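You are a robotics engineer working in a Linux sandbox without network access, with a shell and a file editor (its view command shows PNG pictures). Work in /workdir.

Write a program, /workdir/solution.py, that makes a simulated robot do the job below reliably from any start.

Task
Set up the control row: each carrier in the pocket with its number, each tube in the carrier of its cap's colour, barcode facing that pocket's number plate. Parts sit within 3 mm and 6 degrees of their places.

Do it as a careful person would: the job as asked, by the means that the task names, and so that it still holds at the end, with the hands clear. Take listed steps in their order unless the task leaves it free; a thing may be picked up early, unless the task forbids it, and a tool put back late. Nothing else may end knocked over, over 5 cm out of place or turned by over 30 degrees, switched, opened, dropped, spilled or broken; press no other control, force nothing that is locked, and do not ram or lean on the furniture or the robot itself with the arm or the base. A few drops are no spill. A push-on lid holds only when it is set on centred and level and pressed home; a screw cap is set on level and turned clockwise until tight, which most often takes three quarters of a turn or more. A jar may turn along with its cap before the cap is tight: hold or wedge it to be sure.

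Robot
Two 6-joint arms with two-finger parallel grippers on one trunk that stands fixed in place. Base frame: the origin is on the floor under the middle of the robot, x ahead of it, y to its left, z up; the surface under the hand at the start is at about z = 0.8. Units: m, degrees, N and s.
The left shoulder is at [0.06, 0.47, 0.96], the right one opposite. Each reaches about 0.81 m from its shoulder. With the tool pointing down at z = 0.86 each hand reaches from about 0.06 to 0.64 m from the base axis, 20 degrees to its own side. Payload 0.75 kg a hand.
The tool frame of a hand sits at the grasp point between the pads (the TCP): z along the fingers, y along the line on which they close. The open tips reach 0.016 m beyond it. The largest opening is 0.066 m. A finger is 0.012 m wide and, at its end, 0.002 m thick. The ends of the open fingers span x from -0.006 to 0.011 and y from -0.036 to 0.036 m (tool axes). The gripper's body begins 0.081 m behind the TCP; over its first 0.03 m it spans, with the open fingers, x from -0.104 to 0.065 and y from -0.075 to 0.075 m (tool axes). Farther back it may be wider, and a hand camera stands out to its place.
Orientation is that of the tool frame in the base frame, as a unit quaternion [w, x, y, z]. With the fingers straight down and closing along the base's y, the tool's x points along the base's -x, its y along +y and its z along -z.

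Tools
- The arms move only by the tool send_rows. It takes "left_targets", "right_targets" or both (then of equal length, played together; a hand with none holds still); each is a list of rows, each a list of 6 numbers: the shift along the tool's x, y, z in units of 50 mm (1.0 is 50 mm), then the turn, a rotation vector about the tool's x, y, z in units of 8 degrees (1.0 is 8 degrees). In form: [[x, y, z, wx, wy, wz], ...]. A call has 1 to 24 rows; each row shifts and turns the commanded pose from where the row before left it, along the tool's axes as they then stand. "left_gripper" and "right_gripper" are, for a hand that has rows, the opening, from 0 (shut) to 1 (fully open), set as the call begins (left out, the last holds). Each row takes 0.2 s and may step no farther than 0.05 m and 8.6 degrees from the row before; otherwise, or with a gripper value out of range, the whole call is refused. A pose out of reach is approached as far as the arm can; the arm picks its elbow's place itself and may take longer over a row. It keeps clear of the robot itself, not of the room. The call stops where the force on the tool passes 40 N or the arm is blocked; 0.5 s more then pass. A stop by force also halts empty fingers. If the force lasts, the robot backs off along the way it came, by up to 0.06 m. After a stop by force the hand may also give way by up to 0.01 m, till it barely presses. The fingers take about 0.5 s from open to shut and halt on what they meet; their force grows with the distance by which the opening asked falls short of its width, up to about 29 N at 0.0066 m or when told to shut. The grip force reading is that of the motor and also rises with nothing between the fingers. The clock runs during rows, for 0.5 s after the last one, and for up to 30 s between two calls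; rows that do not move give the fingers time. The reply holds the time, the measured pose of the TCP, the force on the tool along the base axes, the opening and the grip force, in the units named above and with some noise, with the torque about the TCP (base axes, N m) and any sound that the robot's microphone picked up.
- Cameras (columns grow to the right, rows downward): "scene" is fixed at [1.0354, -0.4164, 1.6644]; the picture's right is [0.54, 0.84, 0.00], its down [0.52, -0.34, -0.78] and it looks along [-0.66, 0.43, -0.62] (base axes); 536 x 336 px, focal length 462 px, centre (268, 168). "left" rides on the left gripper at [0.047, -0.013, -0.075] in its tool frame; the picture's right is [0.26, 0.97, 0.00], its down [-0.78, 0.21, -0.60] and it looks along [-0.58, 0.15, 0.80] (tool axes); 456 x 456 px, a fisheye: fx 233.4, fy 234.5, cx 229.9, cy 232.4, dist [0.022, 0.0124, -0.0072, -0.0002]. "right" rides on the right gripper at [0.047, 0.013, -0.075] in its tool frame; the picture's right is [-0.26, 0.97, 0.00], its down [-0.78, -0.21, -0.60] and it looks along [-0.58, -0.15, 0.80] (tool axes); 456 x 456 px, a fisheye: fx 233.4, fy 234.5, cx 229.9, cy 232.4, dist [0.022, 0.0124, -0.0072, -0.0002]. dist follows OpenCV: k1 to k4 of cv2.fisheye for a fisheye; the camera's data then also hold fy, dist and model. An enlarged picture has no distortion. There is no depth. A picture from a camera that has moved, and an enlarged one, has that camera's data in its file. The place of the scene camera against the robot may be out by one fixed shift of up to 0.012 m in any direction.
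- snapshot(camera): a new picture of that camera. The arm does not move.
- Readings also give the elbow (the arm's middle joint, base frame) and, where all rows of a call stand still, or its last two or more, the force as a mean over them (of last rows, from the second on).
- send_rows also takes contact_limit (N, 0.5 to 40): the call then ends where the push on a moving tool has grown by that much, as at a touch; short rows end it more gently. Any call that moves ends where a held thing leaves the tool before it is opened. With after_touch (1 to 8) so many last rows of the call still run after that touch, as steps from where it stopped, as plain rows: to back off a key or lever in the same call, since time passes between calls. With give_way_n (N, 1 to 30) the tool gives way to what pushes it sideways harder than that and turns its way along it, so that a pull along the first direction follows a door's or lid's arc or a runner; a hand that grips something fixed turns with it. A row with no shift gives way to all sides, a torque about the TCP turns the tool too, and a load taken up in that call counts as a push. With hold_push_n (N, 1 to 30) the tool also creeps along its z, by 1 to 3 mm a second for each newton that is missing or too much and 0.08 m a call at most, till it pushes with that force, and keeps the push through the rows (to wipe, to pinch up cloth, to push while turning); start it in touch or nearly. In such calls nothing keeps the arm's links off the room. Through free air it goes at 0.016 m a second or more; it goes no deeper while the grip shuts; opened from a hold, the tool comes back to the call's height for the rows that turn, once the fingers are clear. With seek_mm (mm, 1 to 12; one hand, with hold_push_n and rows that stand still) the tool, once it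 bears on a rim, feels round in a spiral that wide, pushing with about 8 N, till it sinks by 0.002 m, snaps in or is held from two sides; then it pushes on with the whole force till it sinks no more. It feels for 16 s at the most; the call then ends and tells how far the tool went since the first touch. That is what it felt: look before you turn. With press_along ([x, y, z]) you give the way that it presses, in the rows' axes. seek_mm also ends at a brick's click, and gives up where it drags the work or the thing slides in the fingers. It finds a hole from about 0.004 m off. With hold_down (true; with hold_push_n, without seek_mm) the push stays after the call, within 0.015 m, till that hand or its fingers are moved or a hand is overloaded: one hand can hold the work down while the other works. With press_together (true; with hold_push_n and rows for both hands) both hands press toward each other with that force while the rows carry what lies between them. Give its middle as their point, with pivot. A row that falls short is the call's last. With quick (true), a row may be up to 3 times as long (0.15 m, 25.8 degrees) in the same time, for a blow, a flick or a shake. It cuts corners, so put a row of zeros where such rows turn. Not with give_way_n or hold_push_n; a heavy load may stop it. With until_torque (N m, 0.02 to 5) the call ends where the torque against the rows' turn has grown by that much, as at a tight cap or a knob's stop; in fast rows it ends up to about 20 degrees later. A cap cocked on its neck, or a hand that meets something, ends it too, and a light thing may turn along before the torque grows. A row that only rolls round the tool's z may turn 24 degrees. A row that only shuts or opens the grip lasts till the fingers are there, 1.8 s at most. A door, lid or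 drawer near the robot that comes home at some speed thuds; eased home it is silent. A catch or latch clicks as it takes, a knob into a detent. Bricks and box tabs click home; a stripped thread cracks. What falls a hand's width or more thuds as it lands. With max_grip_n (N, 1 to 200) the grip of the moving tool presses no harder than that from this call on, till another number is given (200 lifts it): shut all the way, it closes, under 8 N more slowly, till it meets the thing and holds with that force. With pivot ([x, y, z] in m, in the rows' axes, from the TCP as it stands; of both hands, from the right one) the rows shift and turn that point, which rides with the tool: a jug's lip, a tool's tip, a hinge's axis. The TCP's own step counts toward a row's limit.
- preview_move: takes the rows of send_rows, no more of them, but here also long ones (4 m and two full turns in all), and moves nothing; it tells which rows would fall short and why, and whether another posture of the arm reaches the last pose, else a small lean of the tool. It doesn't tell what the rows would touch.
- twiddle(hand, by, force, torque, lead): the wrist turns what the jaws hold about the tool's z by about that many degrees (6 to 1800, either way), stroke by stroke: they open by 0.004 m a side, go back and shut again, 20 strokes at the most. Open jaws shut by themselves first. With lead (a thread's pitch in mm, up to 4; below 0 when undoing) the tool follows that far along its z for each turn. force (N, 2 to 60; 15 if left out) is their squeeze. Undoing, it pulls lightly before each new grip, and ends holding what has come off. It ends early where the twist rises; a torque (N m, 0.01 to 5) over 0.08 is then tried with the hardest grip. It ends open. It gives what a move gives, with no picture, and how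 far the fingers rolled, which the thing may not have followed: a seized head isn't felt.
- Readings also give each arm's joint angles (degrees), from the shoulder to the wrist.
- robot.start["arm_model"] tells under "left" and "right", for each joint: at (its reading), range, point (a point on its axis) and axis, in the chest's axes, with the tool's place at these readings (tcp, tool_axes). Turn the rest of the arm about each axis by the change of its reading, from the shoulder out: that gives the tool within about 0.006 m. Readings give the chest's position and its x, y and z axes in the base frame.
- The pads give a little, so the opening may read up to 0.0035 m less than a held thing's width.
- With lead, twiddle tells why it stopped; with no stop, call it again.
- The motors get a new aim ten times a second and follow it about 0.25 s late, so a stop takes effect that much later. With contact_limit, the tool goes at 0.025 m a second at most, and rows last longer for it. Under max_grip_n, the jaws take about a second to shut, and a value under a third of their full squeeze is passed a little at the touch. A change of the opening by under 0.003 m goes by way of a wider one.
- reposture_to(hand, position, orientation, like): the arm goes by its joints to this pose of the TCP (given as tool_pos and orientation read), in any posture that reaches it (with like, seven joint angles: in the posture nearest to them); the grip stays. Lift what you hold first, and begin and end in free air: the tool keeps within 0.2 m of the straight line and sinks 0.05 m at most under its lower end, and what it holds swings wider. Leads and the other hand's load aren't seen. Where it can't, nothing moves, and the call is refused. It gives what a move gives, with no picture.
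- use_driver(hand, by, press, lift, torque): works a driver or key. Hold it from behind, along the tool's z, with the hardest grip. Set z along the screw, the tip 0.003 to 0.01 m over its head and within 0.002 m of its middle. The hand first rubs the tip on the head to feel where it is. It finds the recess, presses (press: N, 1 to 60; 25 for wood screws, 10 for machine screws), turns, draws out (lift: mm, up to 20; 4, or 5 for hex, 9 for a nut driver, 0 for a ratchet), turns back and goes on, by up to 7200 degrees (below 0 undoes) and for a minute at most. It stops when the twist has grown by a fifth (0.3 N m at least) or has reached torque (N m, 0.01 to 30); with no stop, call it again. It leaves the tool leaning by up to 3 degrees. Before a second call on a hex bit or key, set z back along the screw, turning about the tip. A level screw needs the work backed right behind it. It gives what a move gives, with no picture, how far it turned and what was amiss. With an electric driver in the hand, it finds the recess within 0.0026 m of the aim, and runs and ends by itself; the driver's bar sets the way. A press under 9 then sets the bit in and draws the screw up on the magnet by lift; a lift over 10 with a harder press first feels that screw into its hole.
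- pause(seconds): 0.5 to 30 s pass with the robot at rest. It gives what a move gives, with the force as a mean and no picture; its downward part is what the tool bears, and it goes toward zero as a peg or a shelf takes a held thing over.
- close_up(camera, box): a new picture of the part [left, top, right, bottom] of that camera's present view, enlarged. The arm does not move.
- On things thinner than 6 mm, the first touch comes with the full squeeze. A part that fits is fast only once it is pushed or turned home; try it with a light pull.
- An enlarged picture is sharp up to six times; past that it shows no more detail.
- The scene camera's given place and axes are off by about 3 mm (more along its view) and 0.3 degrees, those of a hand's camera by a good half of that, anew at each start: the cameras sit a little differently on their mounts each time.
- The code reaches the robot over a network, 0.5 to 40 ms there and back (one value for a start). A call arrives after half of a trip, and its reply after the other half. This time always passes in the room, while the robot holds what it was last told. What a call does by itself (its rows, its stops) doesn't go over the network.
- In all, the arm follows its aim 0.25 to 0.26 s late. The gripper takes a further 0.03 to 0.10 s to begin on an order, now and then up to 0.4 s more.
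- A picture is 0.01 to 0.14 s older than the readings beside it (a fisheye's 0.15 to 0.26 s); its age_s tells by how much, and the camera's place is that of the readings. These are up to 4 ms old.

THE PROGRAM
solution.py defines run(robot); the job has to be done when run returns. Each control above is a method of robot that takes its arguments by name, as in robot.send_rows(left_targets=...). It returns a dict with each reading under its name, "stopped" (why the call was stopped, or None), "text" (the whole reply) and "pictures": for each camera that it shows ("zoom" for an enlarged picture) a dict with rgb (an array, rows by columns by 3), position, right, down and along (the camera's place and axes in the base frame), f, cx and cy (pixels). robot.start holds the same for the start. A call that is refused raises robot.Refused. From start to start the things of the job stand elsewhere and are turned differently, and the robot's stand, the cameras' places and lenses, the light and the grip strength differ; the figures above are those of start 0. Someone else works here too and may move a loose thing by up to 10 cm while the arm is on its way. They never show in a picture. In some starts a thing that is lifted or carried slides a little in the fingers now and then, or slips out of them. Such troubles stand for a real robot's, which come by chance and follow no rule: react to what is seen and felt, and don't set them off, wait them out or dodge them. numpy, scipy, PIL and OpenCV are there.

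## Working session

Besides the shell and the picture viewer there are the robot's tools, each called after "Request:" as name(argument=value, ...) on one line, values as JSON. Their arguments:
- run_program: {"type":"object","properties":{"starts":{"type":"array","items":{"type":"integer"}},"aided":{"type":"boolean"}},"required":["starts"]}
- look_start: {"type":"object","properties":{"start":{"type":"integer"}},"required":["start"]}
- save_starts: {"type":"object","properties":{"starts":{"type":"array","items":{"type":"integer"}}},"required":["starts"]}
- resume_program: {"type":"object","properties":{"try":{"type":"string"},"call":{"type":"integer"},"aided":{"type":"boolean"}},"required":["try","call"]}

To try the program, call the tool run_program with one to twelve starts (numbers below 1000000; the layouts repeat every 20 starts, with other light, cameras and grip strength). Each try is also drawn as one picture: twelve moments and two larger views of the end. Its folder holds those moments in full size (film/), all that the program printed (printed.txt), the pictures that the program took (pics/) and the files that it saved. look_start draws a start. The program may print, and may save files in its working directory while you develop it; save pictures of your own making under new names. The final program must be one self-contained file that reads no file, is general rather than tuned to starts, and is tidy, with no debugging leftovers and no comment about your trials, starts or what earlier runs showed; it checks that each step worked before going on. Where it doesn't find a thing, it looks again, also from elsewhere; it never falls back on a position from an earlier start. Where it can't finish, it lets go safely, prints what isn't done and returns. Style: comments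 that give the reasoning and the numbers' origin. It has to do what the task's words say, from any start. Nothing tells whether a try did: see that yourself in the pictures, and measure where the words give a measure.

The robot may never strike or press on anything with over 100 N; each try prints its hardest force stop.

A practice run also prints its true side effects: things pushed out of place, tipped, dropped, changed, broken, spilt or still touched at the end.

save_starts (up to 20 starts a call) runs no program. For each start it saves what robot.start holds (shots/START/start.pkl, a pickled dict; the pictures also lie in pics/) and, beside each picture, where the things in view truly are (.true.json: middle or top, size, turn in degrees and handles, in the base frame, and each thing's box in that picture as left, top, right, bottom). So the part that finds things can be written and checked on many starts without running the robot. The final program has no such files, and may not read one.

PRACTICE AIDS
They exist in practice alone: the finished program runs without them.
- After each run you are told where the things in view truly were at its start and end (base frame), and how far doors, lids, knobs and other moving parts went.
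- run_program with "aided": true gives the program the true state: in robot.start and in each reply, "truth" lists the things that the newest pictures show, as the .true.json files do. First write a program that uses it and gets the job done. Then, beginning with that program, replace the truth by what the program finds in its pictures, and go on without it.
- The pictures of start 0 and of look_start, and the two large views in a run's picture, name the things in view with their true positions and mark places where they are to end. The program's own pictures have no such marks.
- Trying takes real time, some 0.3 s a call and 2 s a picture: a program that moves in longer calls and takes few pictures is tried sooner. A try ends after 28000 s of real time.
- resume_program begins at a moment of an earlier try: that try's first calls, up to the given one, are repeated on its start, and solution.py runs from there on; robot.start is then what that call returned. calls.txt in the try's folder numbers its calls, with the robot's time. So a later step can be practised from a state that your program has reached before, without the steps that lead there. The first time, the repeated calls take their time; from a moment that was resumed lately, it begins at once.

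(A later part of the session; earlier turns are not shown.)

View /workdir/v/sc0.png

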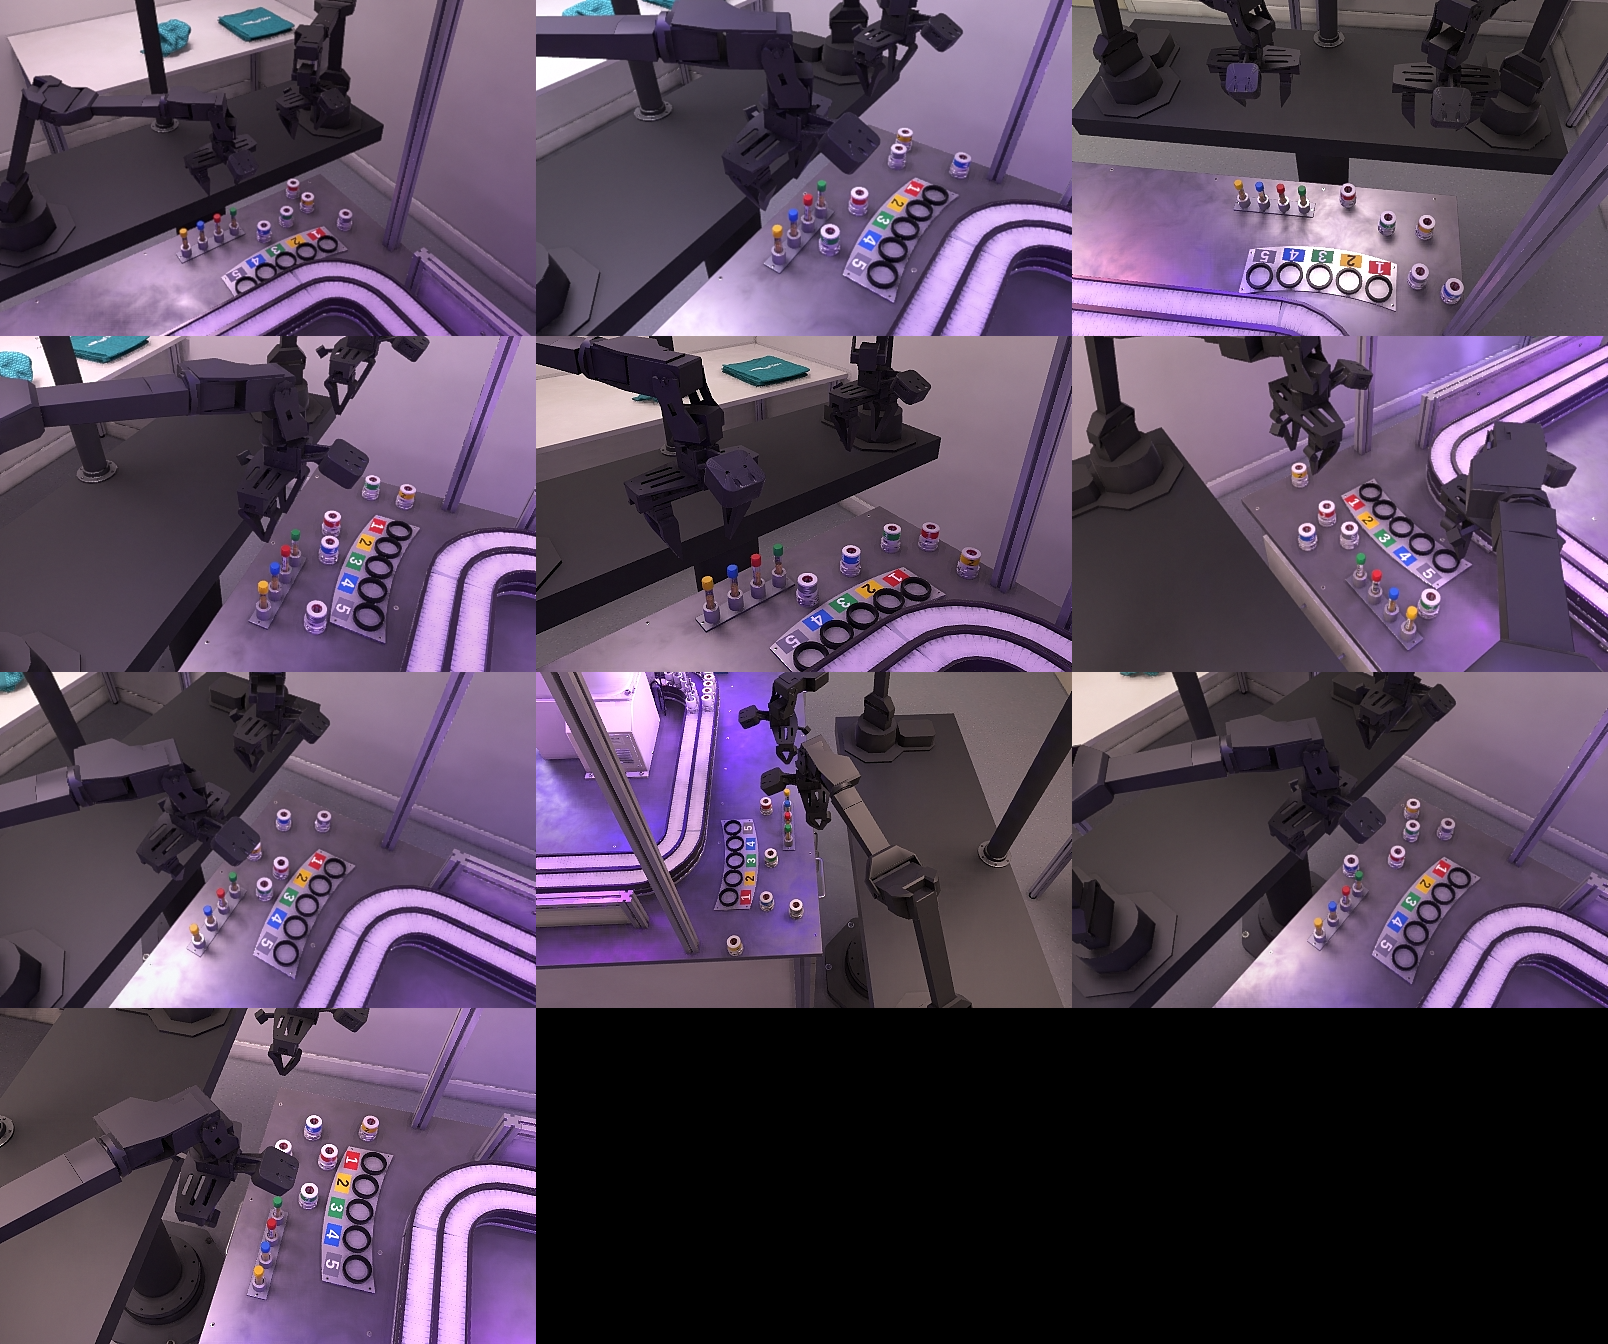

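View /workdir/v/h0.png

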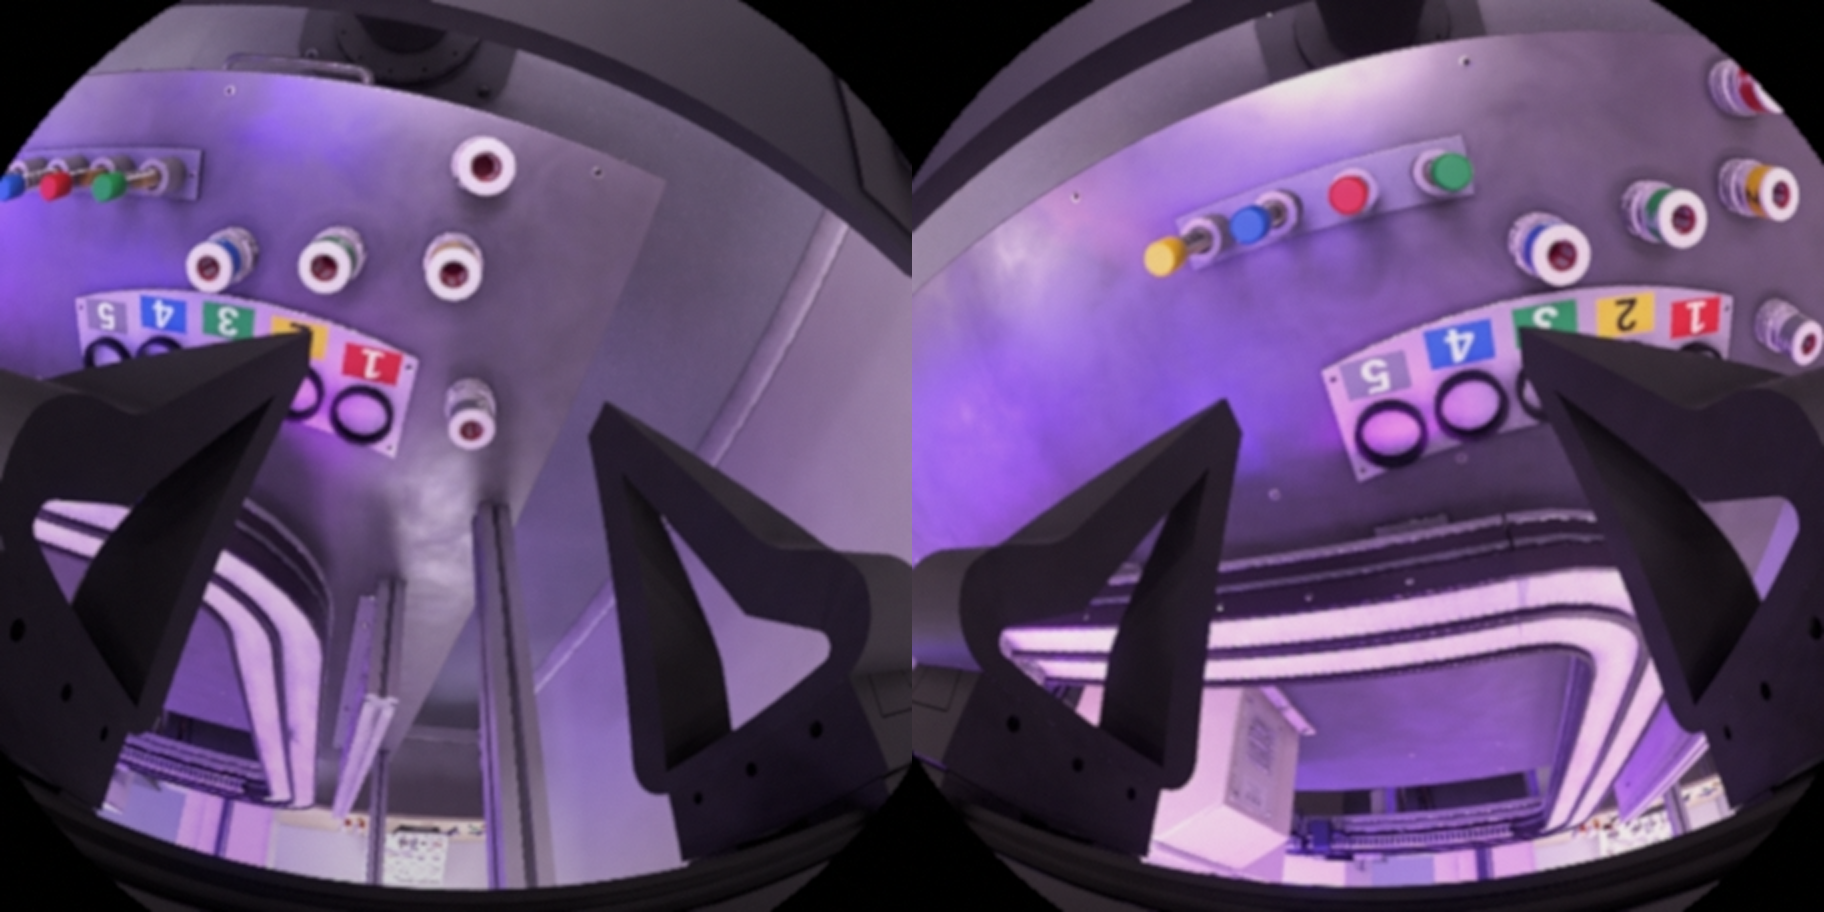

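View /workdir/runs/002_start1/pics/000_scene.png

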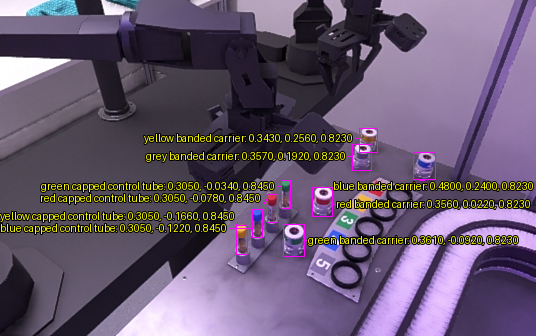

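View /workdir/v/sc1.png

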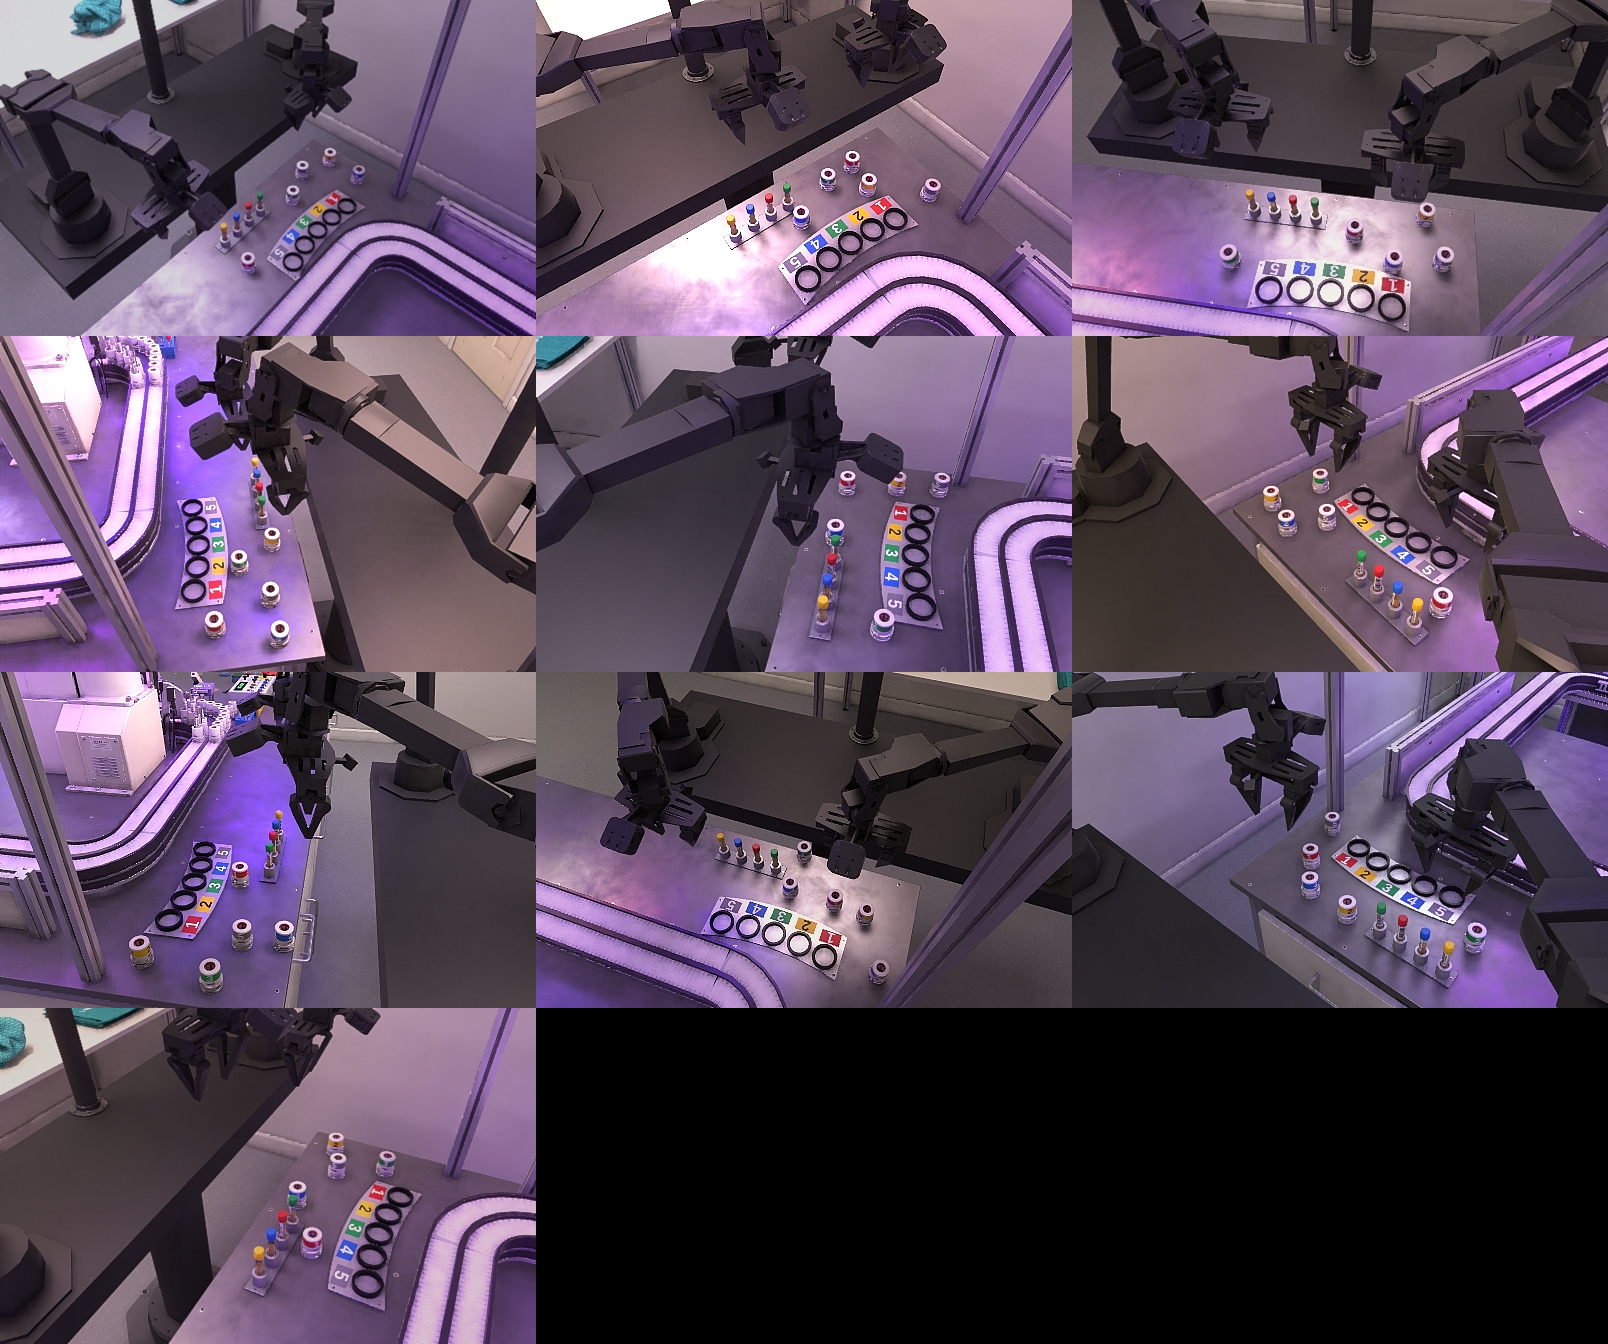

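```bash
cd /workdir; cat > solution.py <<'E'
import numpy as np, pickle
def proj(p,X):
    d=np.array(X)-p['position']; 
    return p['cx']+p['f']*(d@p['right'])/(d@p['along']), p['cy']+p['f']*(d@p['down'])/(d@p['along'])
def run(robot):
    s=robot.start
    print(s.keys())
    print(s.get('truth'))
    p=s['pictures']['scene']
    T={t['name']:t for t in s['truth']}
    c=np.array(T['red capped control tube']['centre'])
    for X,w in [(c+[0,-0.02,0],50),(c+[0.15,0.1,-0.04],50),(c+[0.05,0.15,-0.02],50),(c+[0.05,0.28,-0.02],50)]:
        u,v=proj(p,X)
        r=robot.close_up(camera='scene',box=[u-w,v-w*0.63,u+w,v+w*0.63])
        print(r['text']); print({k:(v if k!='rgb' else v.shape) for k,v in r['pictures']['zoom'].items()})
    for b in ([60,60,220,220],[200,60,360,220],[300,60,456,216],[100,100,180,180],[0,0,456,456]):
        r=robot.close_up(camera='right',box=b)
        print(r['text']); print({k:(v if k!='rgb' else v.shape) for k,v in r['pictures']['zoom'].items()})
    r=robot.send_rows(right_targets=[[0,0,0.5,0,0,0],[0,0,0,0,0,0]])
    print(r['text'],r.keys(), r['pictures'].keys())
    r=robot.snapshot(camera='right')
    print(r['text'],r.keys(), r['pictures'].keys())
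    r=robot.preview_move(right_targets=[[0,0,0.5,0,0,0],[0,10,0,0,0,0]])
    print(r)
E
```

```text
(no output)
```

Request:
run_program(starts=[4], aided=true)

```text
start 4: the program ran to its end; ended at 1 s after 12 calls; force stops 0; side effects: none; picture: runs/003_start4/film.png
truly, at the start (base frame, m): red banded carrier middle [0.445, 0.212, 0.823], turned -88.0 degrees; yellow banded carrier middle [0.541, 0.203, 0.823], turned 39.0 degrees; green banded carrier middle [0.402, 0.151, 0.823], turned -1.0 degrees; blue banded carrier middle [0.403, 0.041, 0.823], turned -140.0 degrees; grey banded carrier middle [0.414, -0.069, 0.823], turned 49.0 degrees; red capped control tube middle [0.355, -0.128, 0.845], turned -40.0 degrees; yellow capped control tube middle [0.355, -0.216, 0.845], turned -125.0 degrees; green capped control tube middle [0.355, -0.084, 0.845], turned -80.0 degrees; blue capped control tube middle [0.355, -0.172, 0.845], turned -155.0 degrees; flat-top tube carrier middle [0.609, -0.596, 0.913], turned -65.0 degrees; sample tube middle [0.66, -0.589, 0.946], turned -30.0 degrees; far left drawer middle [0.428, -0.056, 0.626], slid to 0.0 (shut 0.0, open 0.36); funnel-mouth tube carrier middle [0.66, -0.589, 0.913], turned -80.0 degrees
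truly, at the end (base frame, m): red banded carrier middle [0.445, 0.212, 0.823], turned -88.0 degrees; yellow banded carrier middle [0.541, 0.203, 0.823], turned 39.0 degrees; green banded carrier middle [0.402, 0.151, 0.823], turned -1.0 degrees; blue banded carrier middle [0.403, 0.041, 0.823], turned -140.0 degrees; grey banded carrier middle [0.414, -0.069, 0.823], turned 49.0 degrees; red capped control tube middle [0.355, -0.128, 0.845], turned -40.0 degrees; yellow capped control tube middle [0.355, -0.216, 0.845], turned -125.0 degrees; green capped control tube middle [0.355, -0.084, 0.845], turned -80.0 degrees; blue capped control tube middle [0.355, -0.172, 0.845], turned -155.0 degrees; flat-top tube carrier middle [0.609, -0.596, 0.913], turned -65.0 degrees; far left drawer middle [0.428, -0.056, 0.626], slid to 0.0 (shut 0.0, open 0.36); sample tube middle [0.66, -0.589, 0.946], turned -30.0 degrees; funnel-mouth tube carrier middle [0.66, -0.589, 0.913], turned -80.0 degrees
truly, parts that move: far left drawer slides from 0 (shut) to 360 (open) mm: 0 at the start, 0 to 0 on the way, 0 at the end
uth', 'pictures']) dict_keys([])
taken dict_keys(['stopped', 'text', 'taken', 'truth', 'pictures']) dict_keys(['right'])
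{'stopped': None, 'text': 'right hand would fall short: row 2 (row 2: the arm is stretched; short by 0.288 m and 0.0 degrees; no clear posture reaches the last pose from here)', 'right hand would fall short': 'row 2 (row 2: the arm is stretched; short by 0.288 m and 0.0 degrees; no clear posture reaches the last pose from here)', 'truth': [{'name': 'red banded carrier', 'centre': [0.445, 0.212, 0.823], 'size': [0.038, 0.038, 0.046], 'yaw': -88.0, 'tilt': 0, 'foot_top_z': [0.8, 0.846]}, {'name': 'yellow banded carrier', 'centre': [0.541, 0.203, 0.823], 'size': [0.038, 0.038, 0.046], 'yaw': 39.0, 'tilt': 0, 'foot_top_z': [0.8, 0.846]}, {'name': 'green banded carrier', 'centre': [0.402, 0.151, 0.823], 'size': [0.038, 0.038, 0.046], 'yaw': -1.0, 'tilt': 0, 'foot_top_z': [0.8, 0.846]}, {'name': 'blue banded carrier', 'centre': [0.403, 0.041, 0.823], 'size': [0.038, 0.038, 0.046], 'yaw': -140.0, 'tilt': 0, 'foot_top_z': [0.8, 0.846]}, {'name': 'grey banded carrier', 'centre': [0.414, -0.069, 0.823], 'size': [0.038, 0.038, 0.046], 'yaw': 49.0, 'tilt': 0, 'foot_top_z': [0.8, 0.846]}, {'name': 'red capped control tube', 'centre': [0.355, -0.128, 0.845], 'size': [0.017, 0.017, 0.08], 'yaw': -40.0, 'tilt': 0, 'foot_top_z': [0.805, 0.885]}, {'name': 'yellow capped control tube', 'centre': [0.355, -0.216, 0.845], 'size': [0.017, 0.017, 0.08], 'yaw': -125.0, 'tilt': 0, 'foot_top_z': [0.805, 0.885]}, {'name': 'green capped control tube', 'centre': [0.355, -0.084, 0.845], 'size': [0.017, 0.017, 0.08], 'yaw': -80.0, 'tilt': 0, 'foot_top_z': [0.805, 0.885]}, {'name': 'blue capped control tube', 'centre': [0.355, -0.172, 0.845], 'size': [0.017, 0.017, 0.08], 'yaw': -155.0, 'tilt': 0, 'foot_top_z': [0.805, 0.886]}, {'name': 'flat-top tube carrier', 'centre': [0.609, -0.596, 0.913], 'size':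 [0.038, 0.038, 0.046], 'yaw': -65.0, 'tilt': 0, 'foot_top_z': [0.89, 0.936]}, {'name': 'far left drawer', 'centre': [0.428, -0.056, 0.626], 'handles': [[0.253, -0.056, 0.66]], 'moves': 'slides', 'axis': [-1.0, 0.0, 0.0], 'now': 0.0, 'shut_open': [0.0, 0.36]}, {'name': 'sample tube', 'centre': [0.66, -0.589, 0.946], 'size': [0.013, 0.013, 0.075], 'yaw': -30.0, 'tilt': 0, 'foot_top_z': [0.908, 0.983]}, {'name': 'funnel-mouth tube carrier', 'centre': [0.66, -0.589, 0.913], 'size': [0.038, 0.038, 0.046], 'yaw': -80.0, 'tilt': 0, 'foot_top_z': [0.89, 0.936]}], 'pictures': {}}
```

```bash
cd /workdir; ls -R runs/003_start4; cut -c1-600 runs/003_start4/printed.txt; cat runs/003_start4/calls.txt
```

```text
runs/003_start4:
calls.txt
film
film.png
pics
printed.txt
solution.py

runs/003_start4/film:
00_0s.png
01_0s.png
02_0s.png
03_0s.png
04_0s.png
05_0s.png
06_1s.png
07_1s.png
08_1s.png
09_1s.png
10_1s.png
11_1s.png

runs/003_start4/pics:
000_left.json
000_left.png
000_right.json
000_right.png
000_scene.json
000_scene.png
001_zoom.json
001_zoom.png
002_zoom.json
002_zoom.png
003_zoom.json
003_zoom.png
004_zoom.json
004_zoom.png
005_zoom.json
005_zoom.png
006_zoom.json
006_zoom.png
007_zoom.json
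007_zoom.png
008_zoom.json
008_zoom.png
009_zoom.json
009_zoom.png
011_right.json
011_right.png
dict_keys(['stopped', 'text', 'time_s', 'left_tool_pos', 'left_orientation', 'left_force', 'left_wrist_torque', 'left_grip_width', 'left_grip_force', 'left_joint angles', 'left_elbow', 'right_tool_pos', 'right_orientation', 'right_force', 'right_wrist_torque', 'right_grip_width', 'right_grip_force', 'right_joint angles', 'right_elbow', 'chest position', 'chest axes', 'truth', 'pictures', 'arm_model'])
[{'name': 'red banded carrier', 'centre': [0.445, 0.212, 0.823], 'size': [0.038, 0.038, 0.046], 'yaw': -88.0, 'tilt': 0, 'foot_top_z': [0.8, 0.846]}, {'name': 'yellow banded carrier', 'centre': [0.541, 0.203, 0.823], 'size': [0.038, 0.038, 0.046], 'yaw': 39.0, 'tilt': 0, 'foot_top_z': [0.8, 0.846]}, {'name': 'green banded carrier', 'centre': [0.402, 0.151, 0.823], 'size': [0.038, 0.038, 0.046], 'yaw': -1.0, 'tilt': 0, 'foot_top_z': [0.8, 0.846]}, {'name': 'blue banded carrier', 'centre': [0.403, 0.041, 0.823], 'size': [0.038, 0.038, 0.046], 'yaw': -140.0, 'tilt': 0, 'foot_top_z': [0.8, 0.846]}
5.33 times; it has an f, cx and cy of its own
{'position': array([ 0.8528, -0.4345,  1.3476]), 'right': array([0.6255, 0.7802, 0.    ]), 'down': array([ 0.4061, -0.3255, -0.8539]), 'along': array([-0.6662,  0.5341, -0.5204]), 'f': 2461.7, 'cx': 557.6, 'cy': -273.1, 'age_s': 0.052, 'rgb': (336, 536, 3)}
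5.33 times; it has an f, cx and cy of its own
{'position': array([ 0.8528, -0.4345,  1.3476]), 'right': array([0.6255, 0.7802, 0.    ]), 'down': array([ 0.4061, -0.3255, -0.8539]), 'along': array([-0.6662,  0.5341, -0.5204]), 'f': 2461.7, 'cx': -67.5, 'cy': -470.9, 'age_s': 0.062, 'rgb': (336, 536, 3)}
5.33 times; it has an f, cx and cy of its own
{'position': array([ 0.8528, -0.4345,  1.3476]), 'right': array([0.6255, 0.7802, 0.    ]), 'down': array([ 0.4061, -0.3255, -0.8539]), 'along': array([-0.6662,  0.5341, -0.5204]), 'f': 2461.7, 'cx': 38.1, 'cy': -182.4, 'age_s': 0.072, 'rgb': (336, 536, 3)}
5.33 times; it has an f, cx and cy of its own
{'position': array([ 0.8528, -0.4345,  1.3476]), 'right': array([0.6255, 0.7802, 0.    ]), 'down': array([ 0.4061, -0.3255, -0.8539]), 'along': array([-0.6662,  0.5341, -0.5204]), 'f': 2461.7, 'cx': -226.4, 'cy': -36.8, 'age_s': 0.072, 'rgb': (336, 536, 3)}
1.82 times; it has an f, cx and cy of its own
{'position': array([ 0.3798, -0.235 ,  1.0875]), 'right': array([ 0.2525,  0.9675, -0.0117]), 'down': array([ 0.7841, -0.1975,  0.5884]), 'along': array([ 0.567 , -0.1578, -0.8085]), 'f': 425.7, 'cx': 473.8, 'cy': 478.4, 'age_s': 0.176, 'rgb': (456, 456, 3)}
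2.04 times; it has an f, cx and cy of its own
{'position': array([ 0.3798, -0.235 ,  1.0875]), 'right': array([ 0.2525,  0.9675, -0.0117]), 'down': array([ 0.7841, -0.1975,  0.5884]), 'along': array([ 0.567 , -0.1578, -0.8085]), 'f': 476.6, 'cx': 82.4, 'cy': 481.1, 'age_s': 0.186, 'rgb': (456, 456, 3)}
0.94 times; it has an f, cx and cy of its own
{'position': array([ 0.3798, -0.235 ,  1.0875]), 'right': array([ 0.2525,  0.9675, -0.0117]), 'down': array([ 0.7841, -0.1975,  0.5884]), 'along': array([ 0.567 , -0.1578, -0.8085]), 'f': 220.1, 'cx': -16.0, 'cy': 471.6, 'age_s': 0.196, 'rgb': (456, 456, 3)}
4.12 times; it has an f, cx and cy of its own
{'position': array([ 0.3798, -0.235 ,  1.0875]), 'right': array([ 0.2525,  0.9675, -0.0117]), 'down': array([ 0.7841, -0.1975,  0.5884]), 'along': array([ 0.567 , -0.1578, -0.8085]), 'f': 961.2, 'cx': 667.7, 'cy': 677.0, 'age_s': 0.183, 'rgb': (456, 456, 3)}
0.46 times; it has an f, cx and cy of its own
{'position': array([ 0.3798, -0.235 ,  1.0875]), 'right': array([ 0.2525,  0.9675, -0.0117]), 'down': array([ 0.7841, -0.1975,  0.5884]), 'along': array([ 0.567 , -0.1578, -0.8085]), 'f': 106.3, 'cx': 227.8, 'cy': 227.8, 'age_s': 0.183, 'rgb': (456, 456, 3)}
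time_s: 1.1
left_tool_pos: [0.3273, 0.1317, 1.0112]
left_orientation: [-0.005, 0.001, 1.0, 0.005]
left_force: [-0.4, 1.0, -1.9]
left_wrist_torque: [-0.05, -0.14, -0.01]
left_grip_width: 0.066
left_grip_force: 0.0
left_joint angles: [51.6, 15.0, 0.0, 79.5, 0.1, 86.4, 51.5]
left_elbow: [0.1436, 0.3636, 1.2383]
right_tool_pos: [0.4263, -0.2476, 0.9913]
right_orientation: [-0.003, -0.001, 1.0, -0.002]
right_force: [0.2, 0.0, 4.5]
right_wrist_torque: [-0.06, 0.23, -0.04]
right_grip_width: 0.066
right_grip_force: 0.0
right_joint angles: [31.3, 14.5, 0.0, 84.0, 0.0, 81.9, 31.1]
right_elbow: [0.1715, -0.4027, 1.236]
right joints allow a turn about the tool's z of: [140.0, -200.0]
chest position: [-0.0001, 0.0, 0.9601]
chest axes: [[1.0, 0.0, 0.0], [0.0, 1.0, 0.0], [0.0, 0.0, 1.0]] dict_keys(['stopped', 'text', 'time_s', 'left_tool_pos', 'left_orientation', 'left_force', 'left_wrist_torque', 'left_grip_width', 'left_grip_force', 'left_joint angles', 'left_elbow', 'right_tool_pos', 'right_orientation', 'right_force', 'right_wrist_torque', 'right_grip_width', 'right_grip_force', 'right_joint angles', 'right_elbow', "right joints allow a turn about the tool's z of", 'chest position', 'chest axes', 'truth', 'pictures']) dict_keys([])
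taken dict_keys(['stopped', 'text', 'taken', 'truth', 'pictures']) dict_keys(['right'])
{'stopped': None, 'text': 'right hand would fall short: row 2 (row 2: the arm is stretched; short by 0.288 m and 0.0 degrees; no clear posture reaches the last pose from here)', 'right hand would fall short': 'row 2 (row 2: the arm is stretched; short by 0.288 m and 0.0 degrees; no clear posture reaches the last pose from here)', 'truth': [{'name': 'red banded carrier', 'centre': [0.445, 0.212, 0.823], 'size': [0.038, 0.038, 0.046], 'yaw': -88.0, 'tilt': 0, 'foot_top_z': [0.8, 0.846]}, {'name': 'yellow banded carrier', 'centre': [0.541, 0.203, 0.823], 'size': [0.038, 0.038, 0.046], 'yaw': 39.0
1 0.1 s close_up
2 0.1 s close_up
3 0.1 s close_up
4 0.1 s close_up
5 0.1 s close_up
6 0.1 s close_up
7 0.1 s close_up
8 0.1 s close_up
9 0.1 s close_up
10 1.1 s send_rows
11 1.1 s snapshot
12 1.1 s preview_move
```

View /workdir/runs/003_start4/film.png

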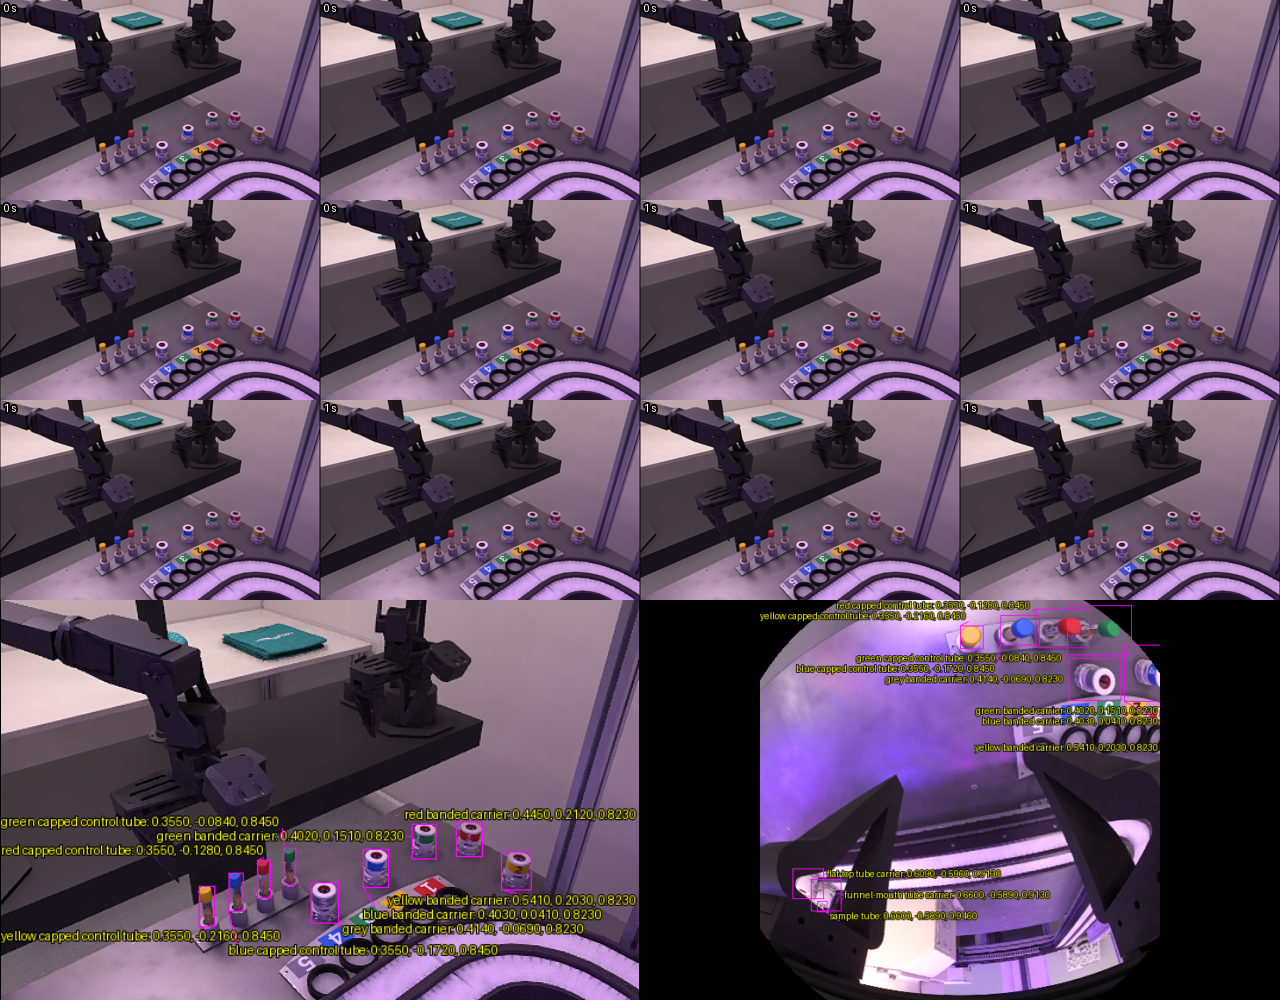

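```bash
cd /workdir; cat > mont.py <<'E'
import sys,cv2,numpy as np
def mont(ims,cols,out,scale=1,labels=None):
    ims=[cv2.resize(i,None,fx=scale,fy=scale,interpolation=cv2.INTER_CUBIC) if scale!=1 else i.copy() for i in ims]
    h=max(i.shape[0] for i in ims); w=max(i.shape[1] for i in ims)
    rows=(len(ims)+cols-1)//cols
    M=np.zeros((rows*h,cols*w,3),np.uint8)
    for k,i in enumerate(ims):
        if i.ndim==2: i=cv2.cvtColor(i,cv2.COLOR_GRAY2BGR)
        if labels: cv2.putText(i,str(labels[k]),(3,14),0,0.45,(0,255,255),1)
        M[k//cols*h:k//cols*h+i.shape[0],k%cols*w:k%cols*w+i.shape[1]]=i
    cv2.imwrite(out,M)
if __name__=='__main__':
    out,cols,scale=sys.argv[1],int(sys.argv[2]),float(sys.argv[3])
    mont([cv2.imread(f) for f in sys.argv[4:]],cols,out,scale,[f.split('/')[-1][:-4] for f in sys.argv[4:]])
E
python3 mont.py v/a.png 2 1.7 runs/003_start4/pics/00[1-4]_zoom.png;python3 mont.py v/b.png 3 1.2 runs/003_start4/pics/00[5-9]_zoom.png runs/003_start4/pics/000_right.png
```

```text
(no output)
```

View /workdir/v/a.png

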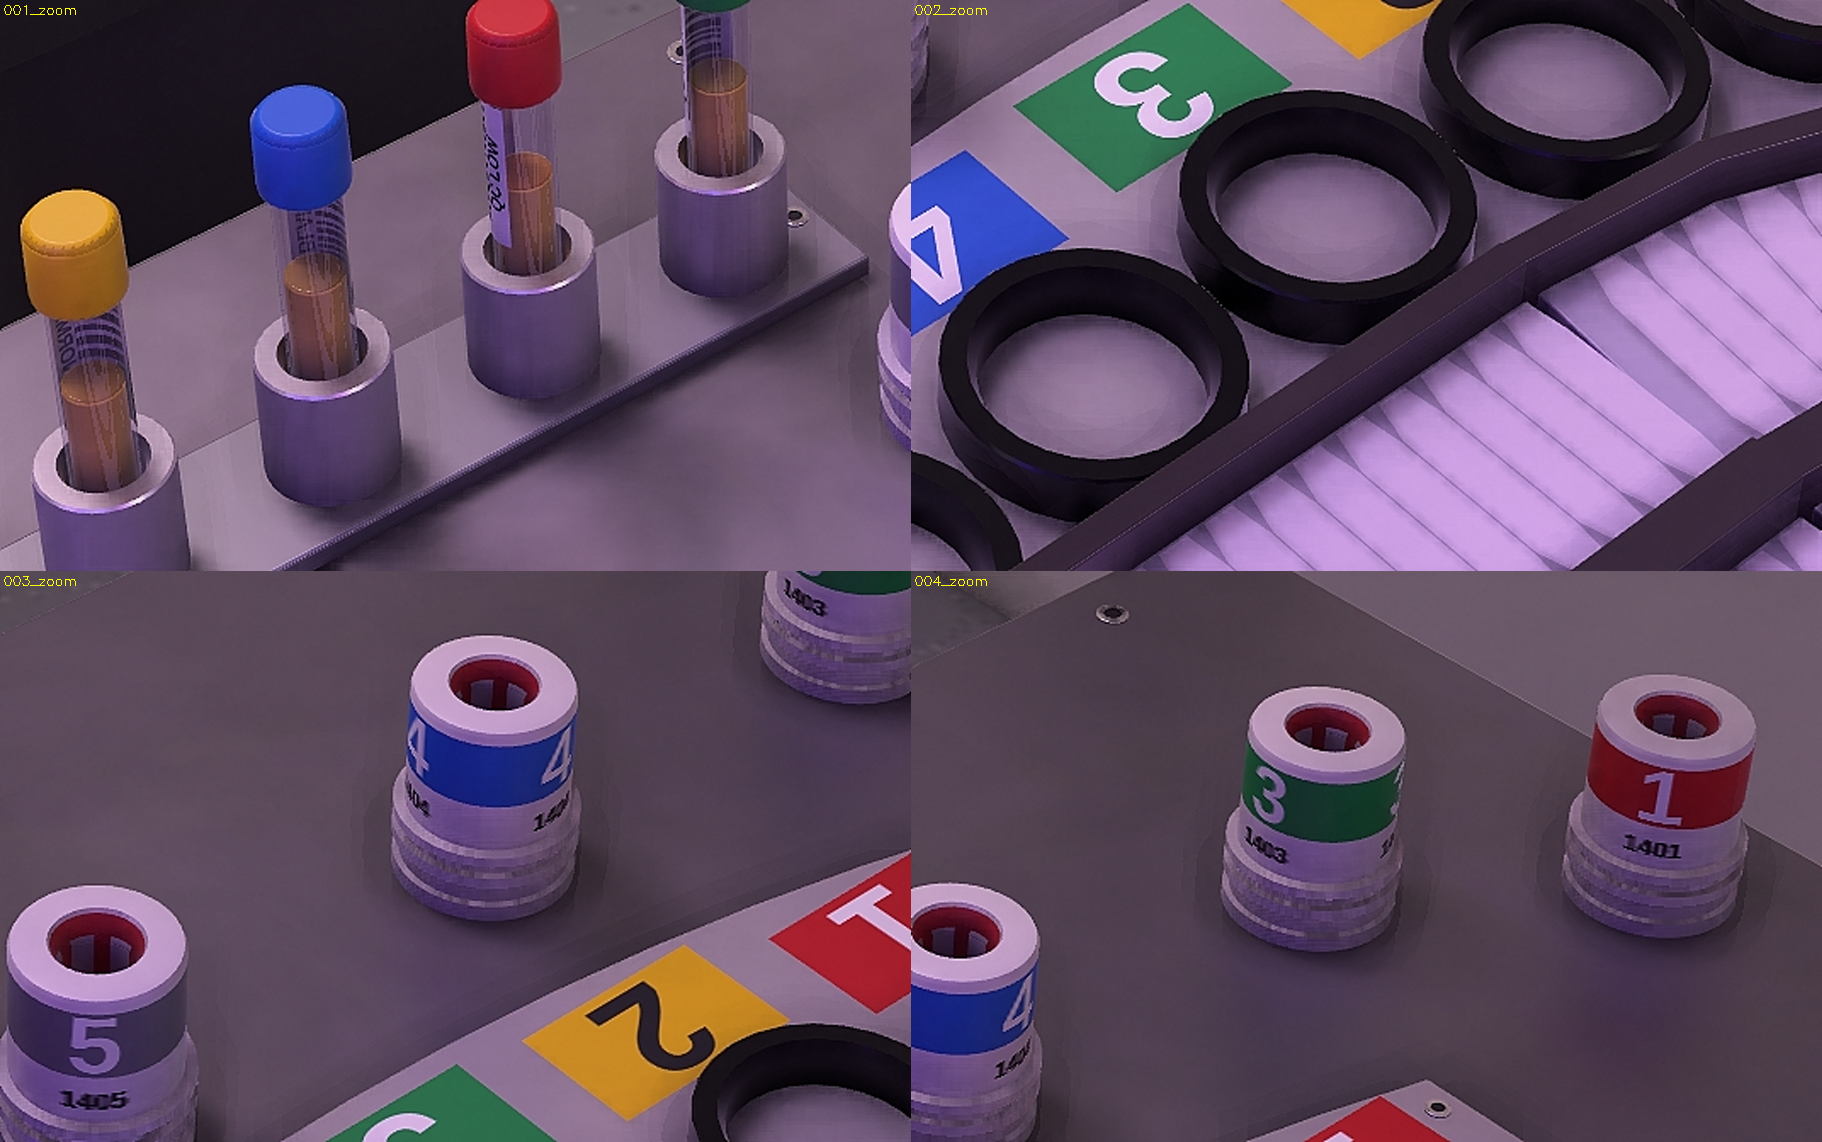

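View /workdir/v/b.png

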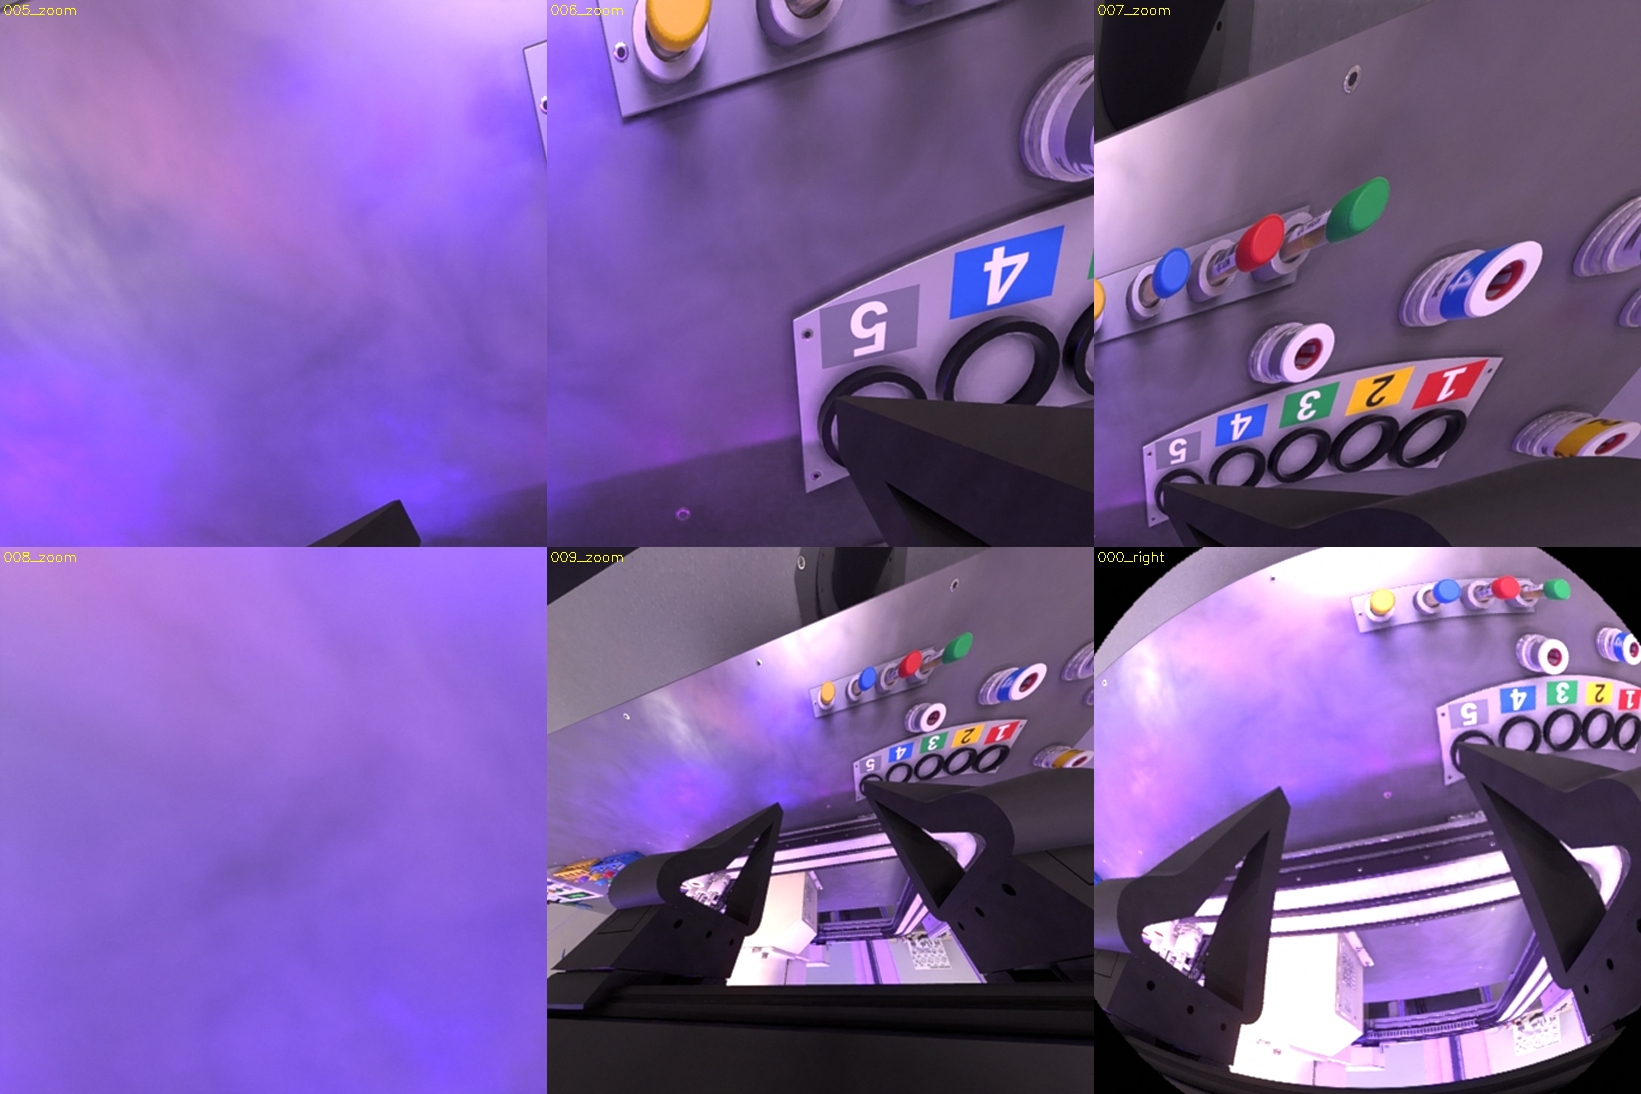

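```bash
cd /workdir
cat > solution.py <<'E'
import numpy as np, pickle
def proj(p,X):
    d=np.array(X)-p['position']; 
    return p['cx']+p['f']*(d@p['right'])/(d@p['along']), p['cy']+p['f']*(d@p['down'])/(d@p['along'])
def run(robot):
    s=robot.start
    p=s['pictures']['scene']
    T={t['name']:t for t in s['truth']}
    c=np.array(T['red capped control tube']['centre'])
    # arms out of the way
    robot.send_rows(left_targets=[[0.2,0.6,-0.1,0,0,0]]*8,right_targets=[[0.2,-0.6,-0.1,0,0,0]]*8)
    robot.snapshot(camera='scene')
    L=[(c+[0,-0.02,0],0.11),(c+[0.14,0.11,-0.04],0.17),(c+[0.14,0.2,-0.04],0.07),(c+[0.14,0.11,-0.04],0.07),(c+[0.14,0.02,-0.04],0.07),(c+[0,0.02,0],0.07),(c+[0,-0.066,0],0.07)]
    L+=[(np.array(T[n+' banded carrier']['centre']),0.04) for n in ('red','blue','grey')]
    for X,w in L:
        u,v=proj(p,X); w=max(45,w*p['f']/np.linalg.norm(X-p['position']))
        try: r=robot.close_up(camera='scene',box=[u-w,v-w*0.627,u+w,v+w*0.627])
        except robot.Refused as e: print(e)
E
```

```text
(no output)
```

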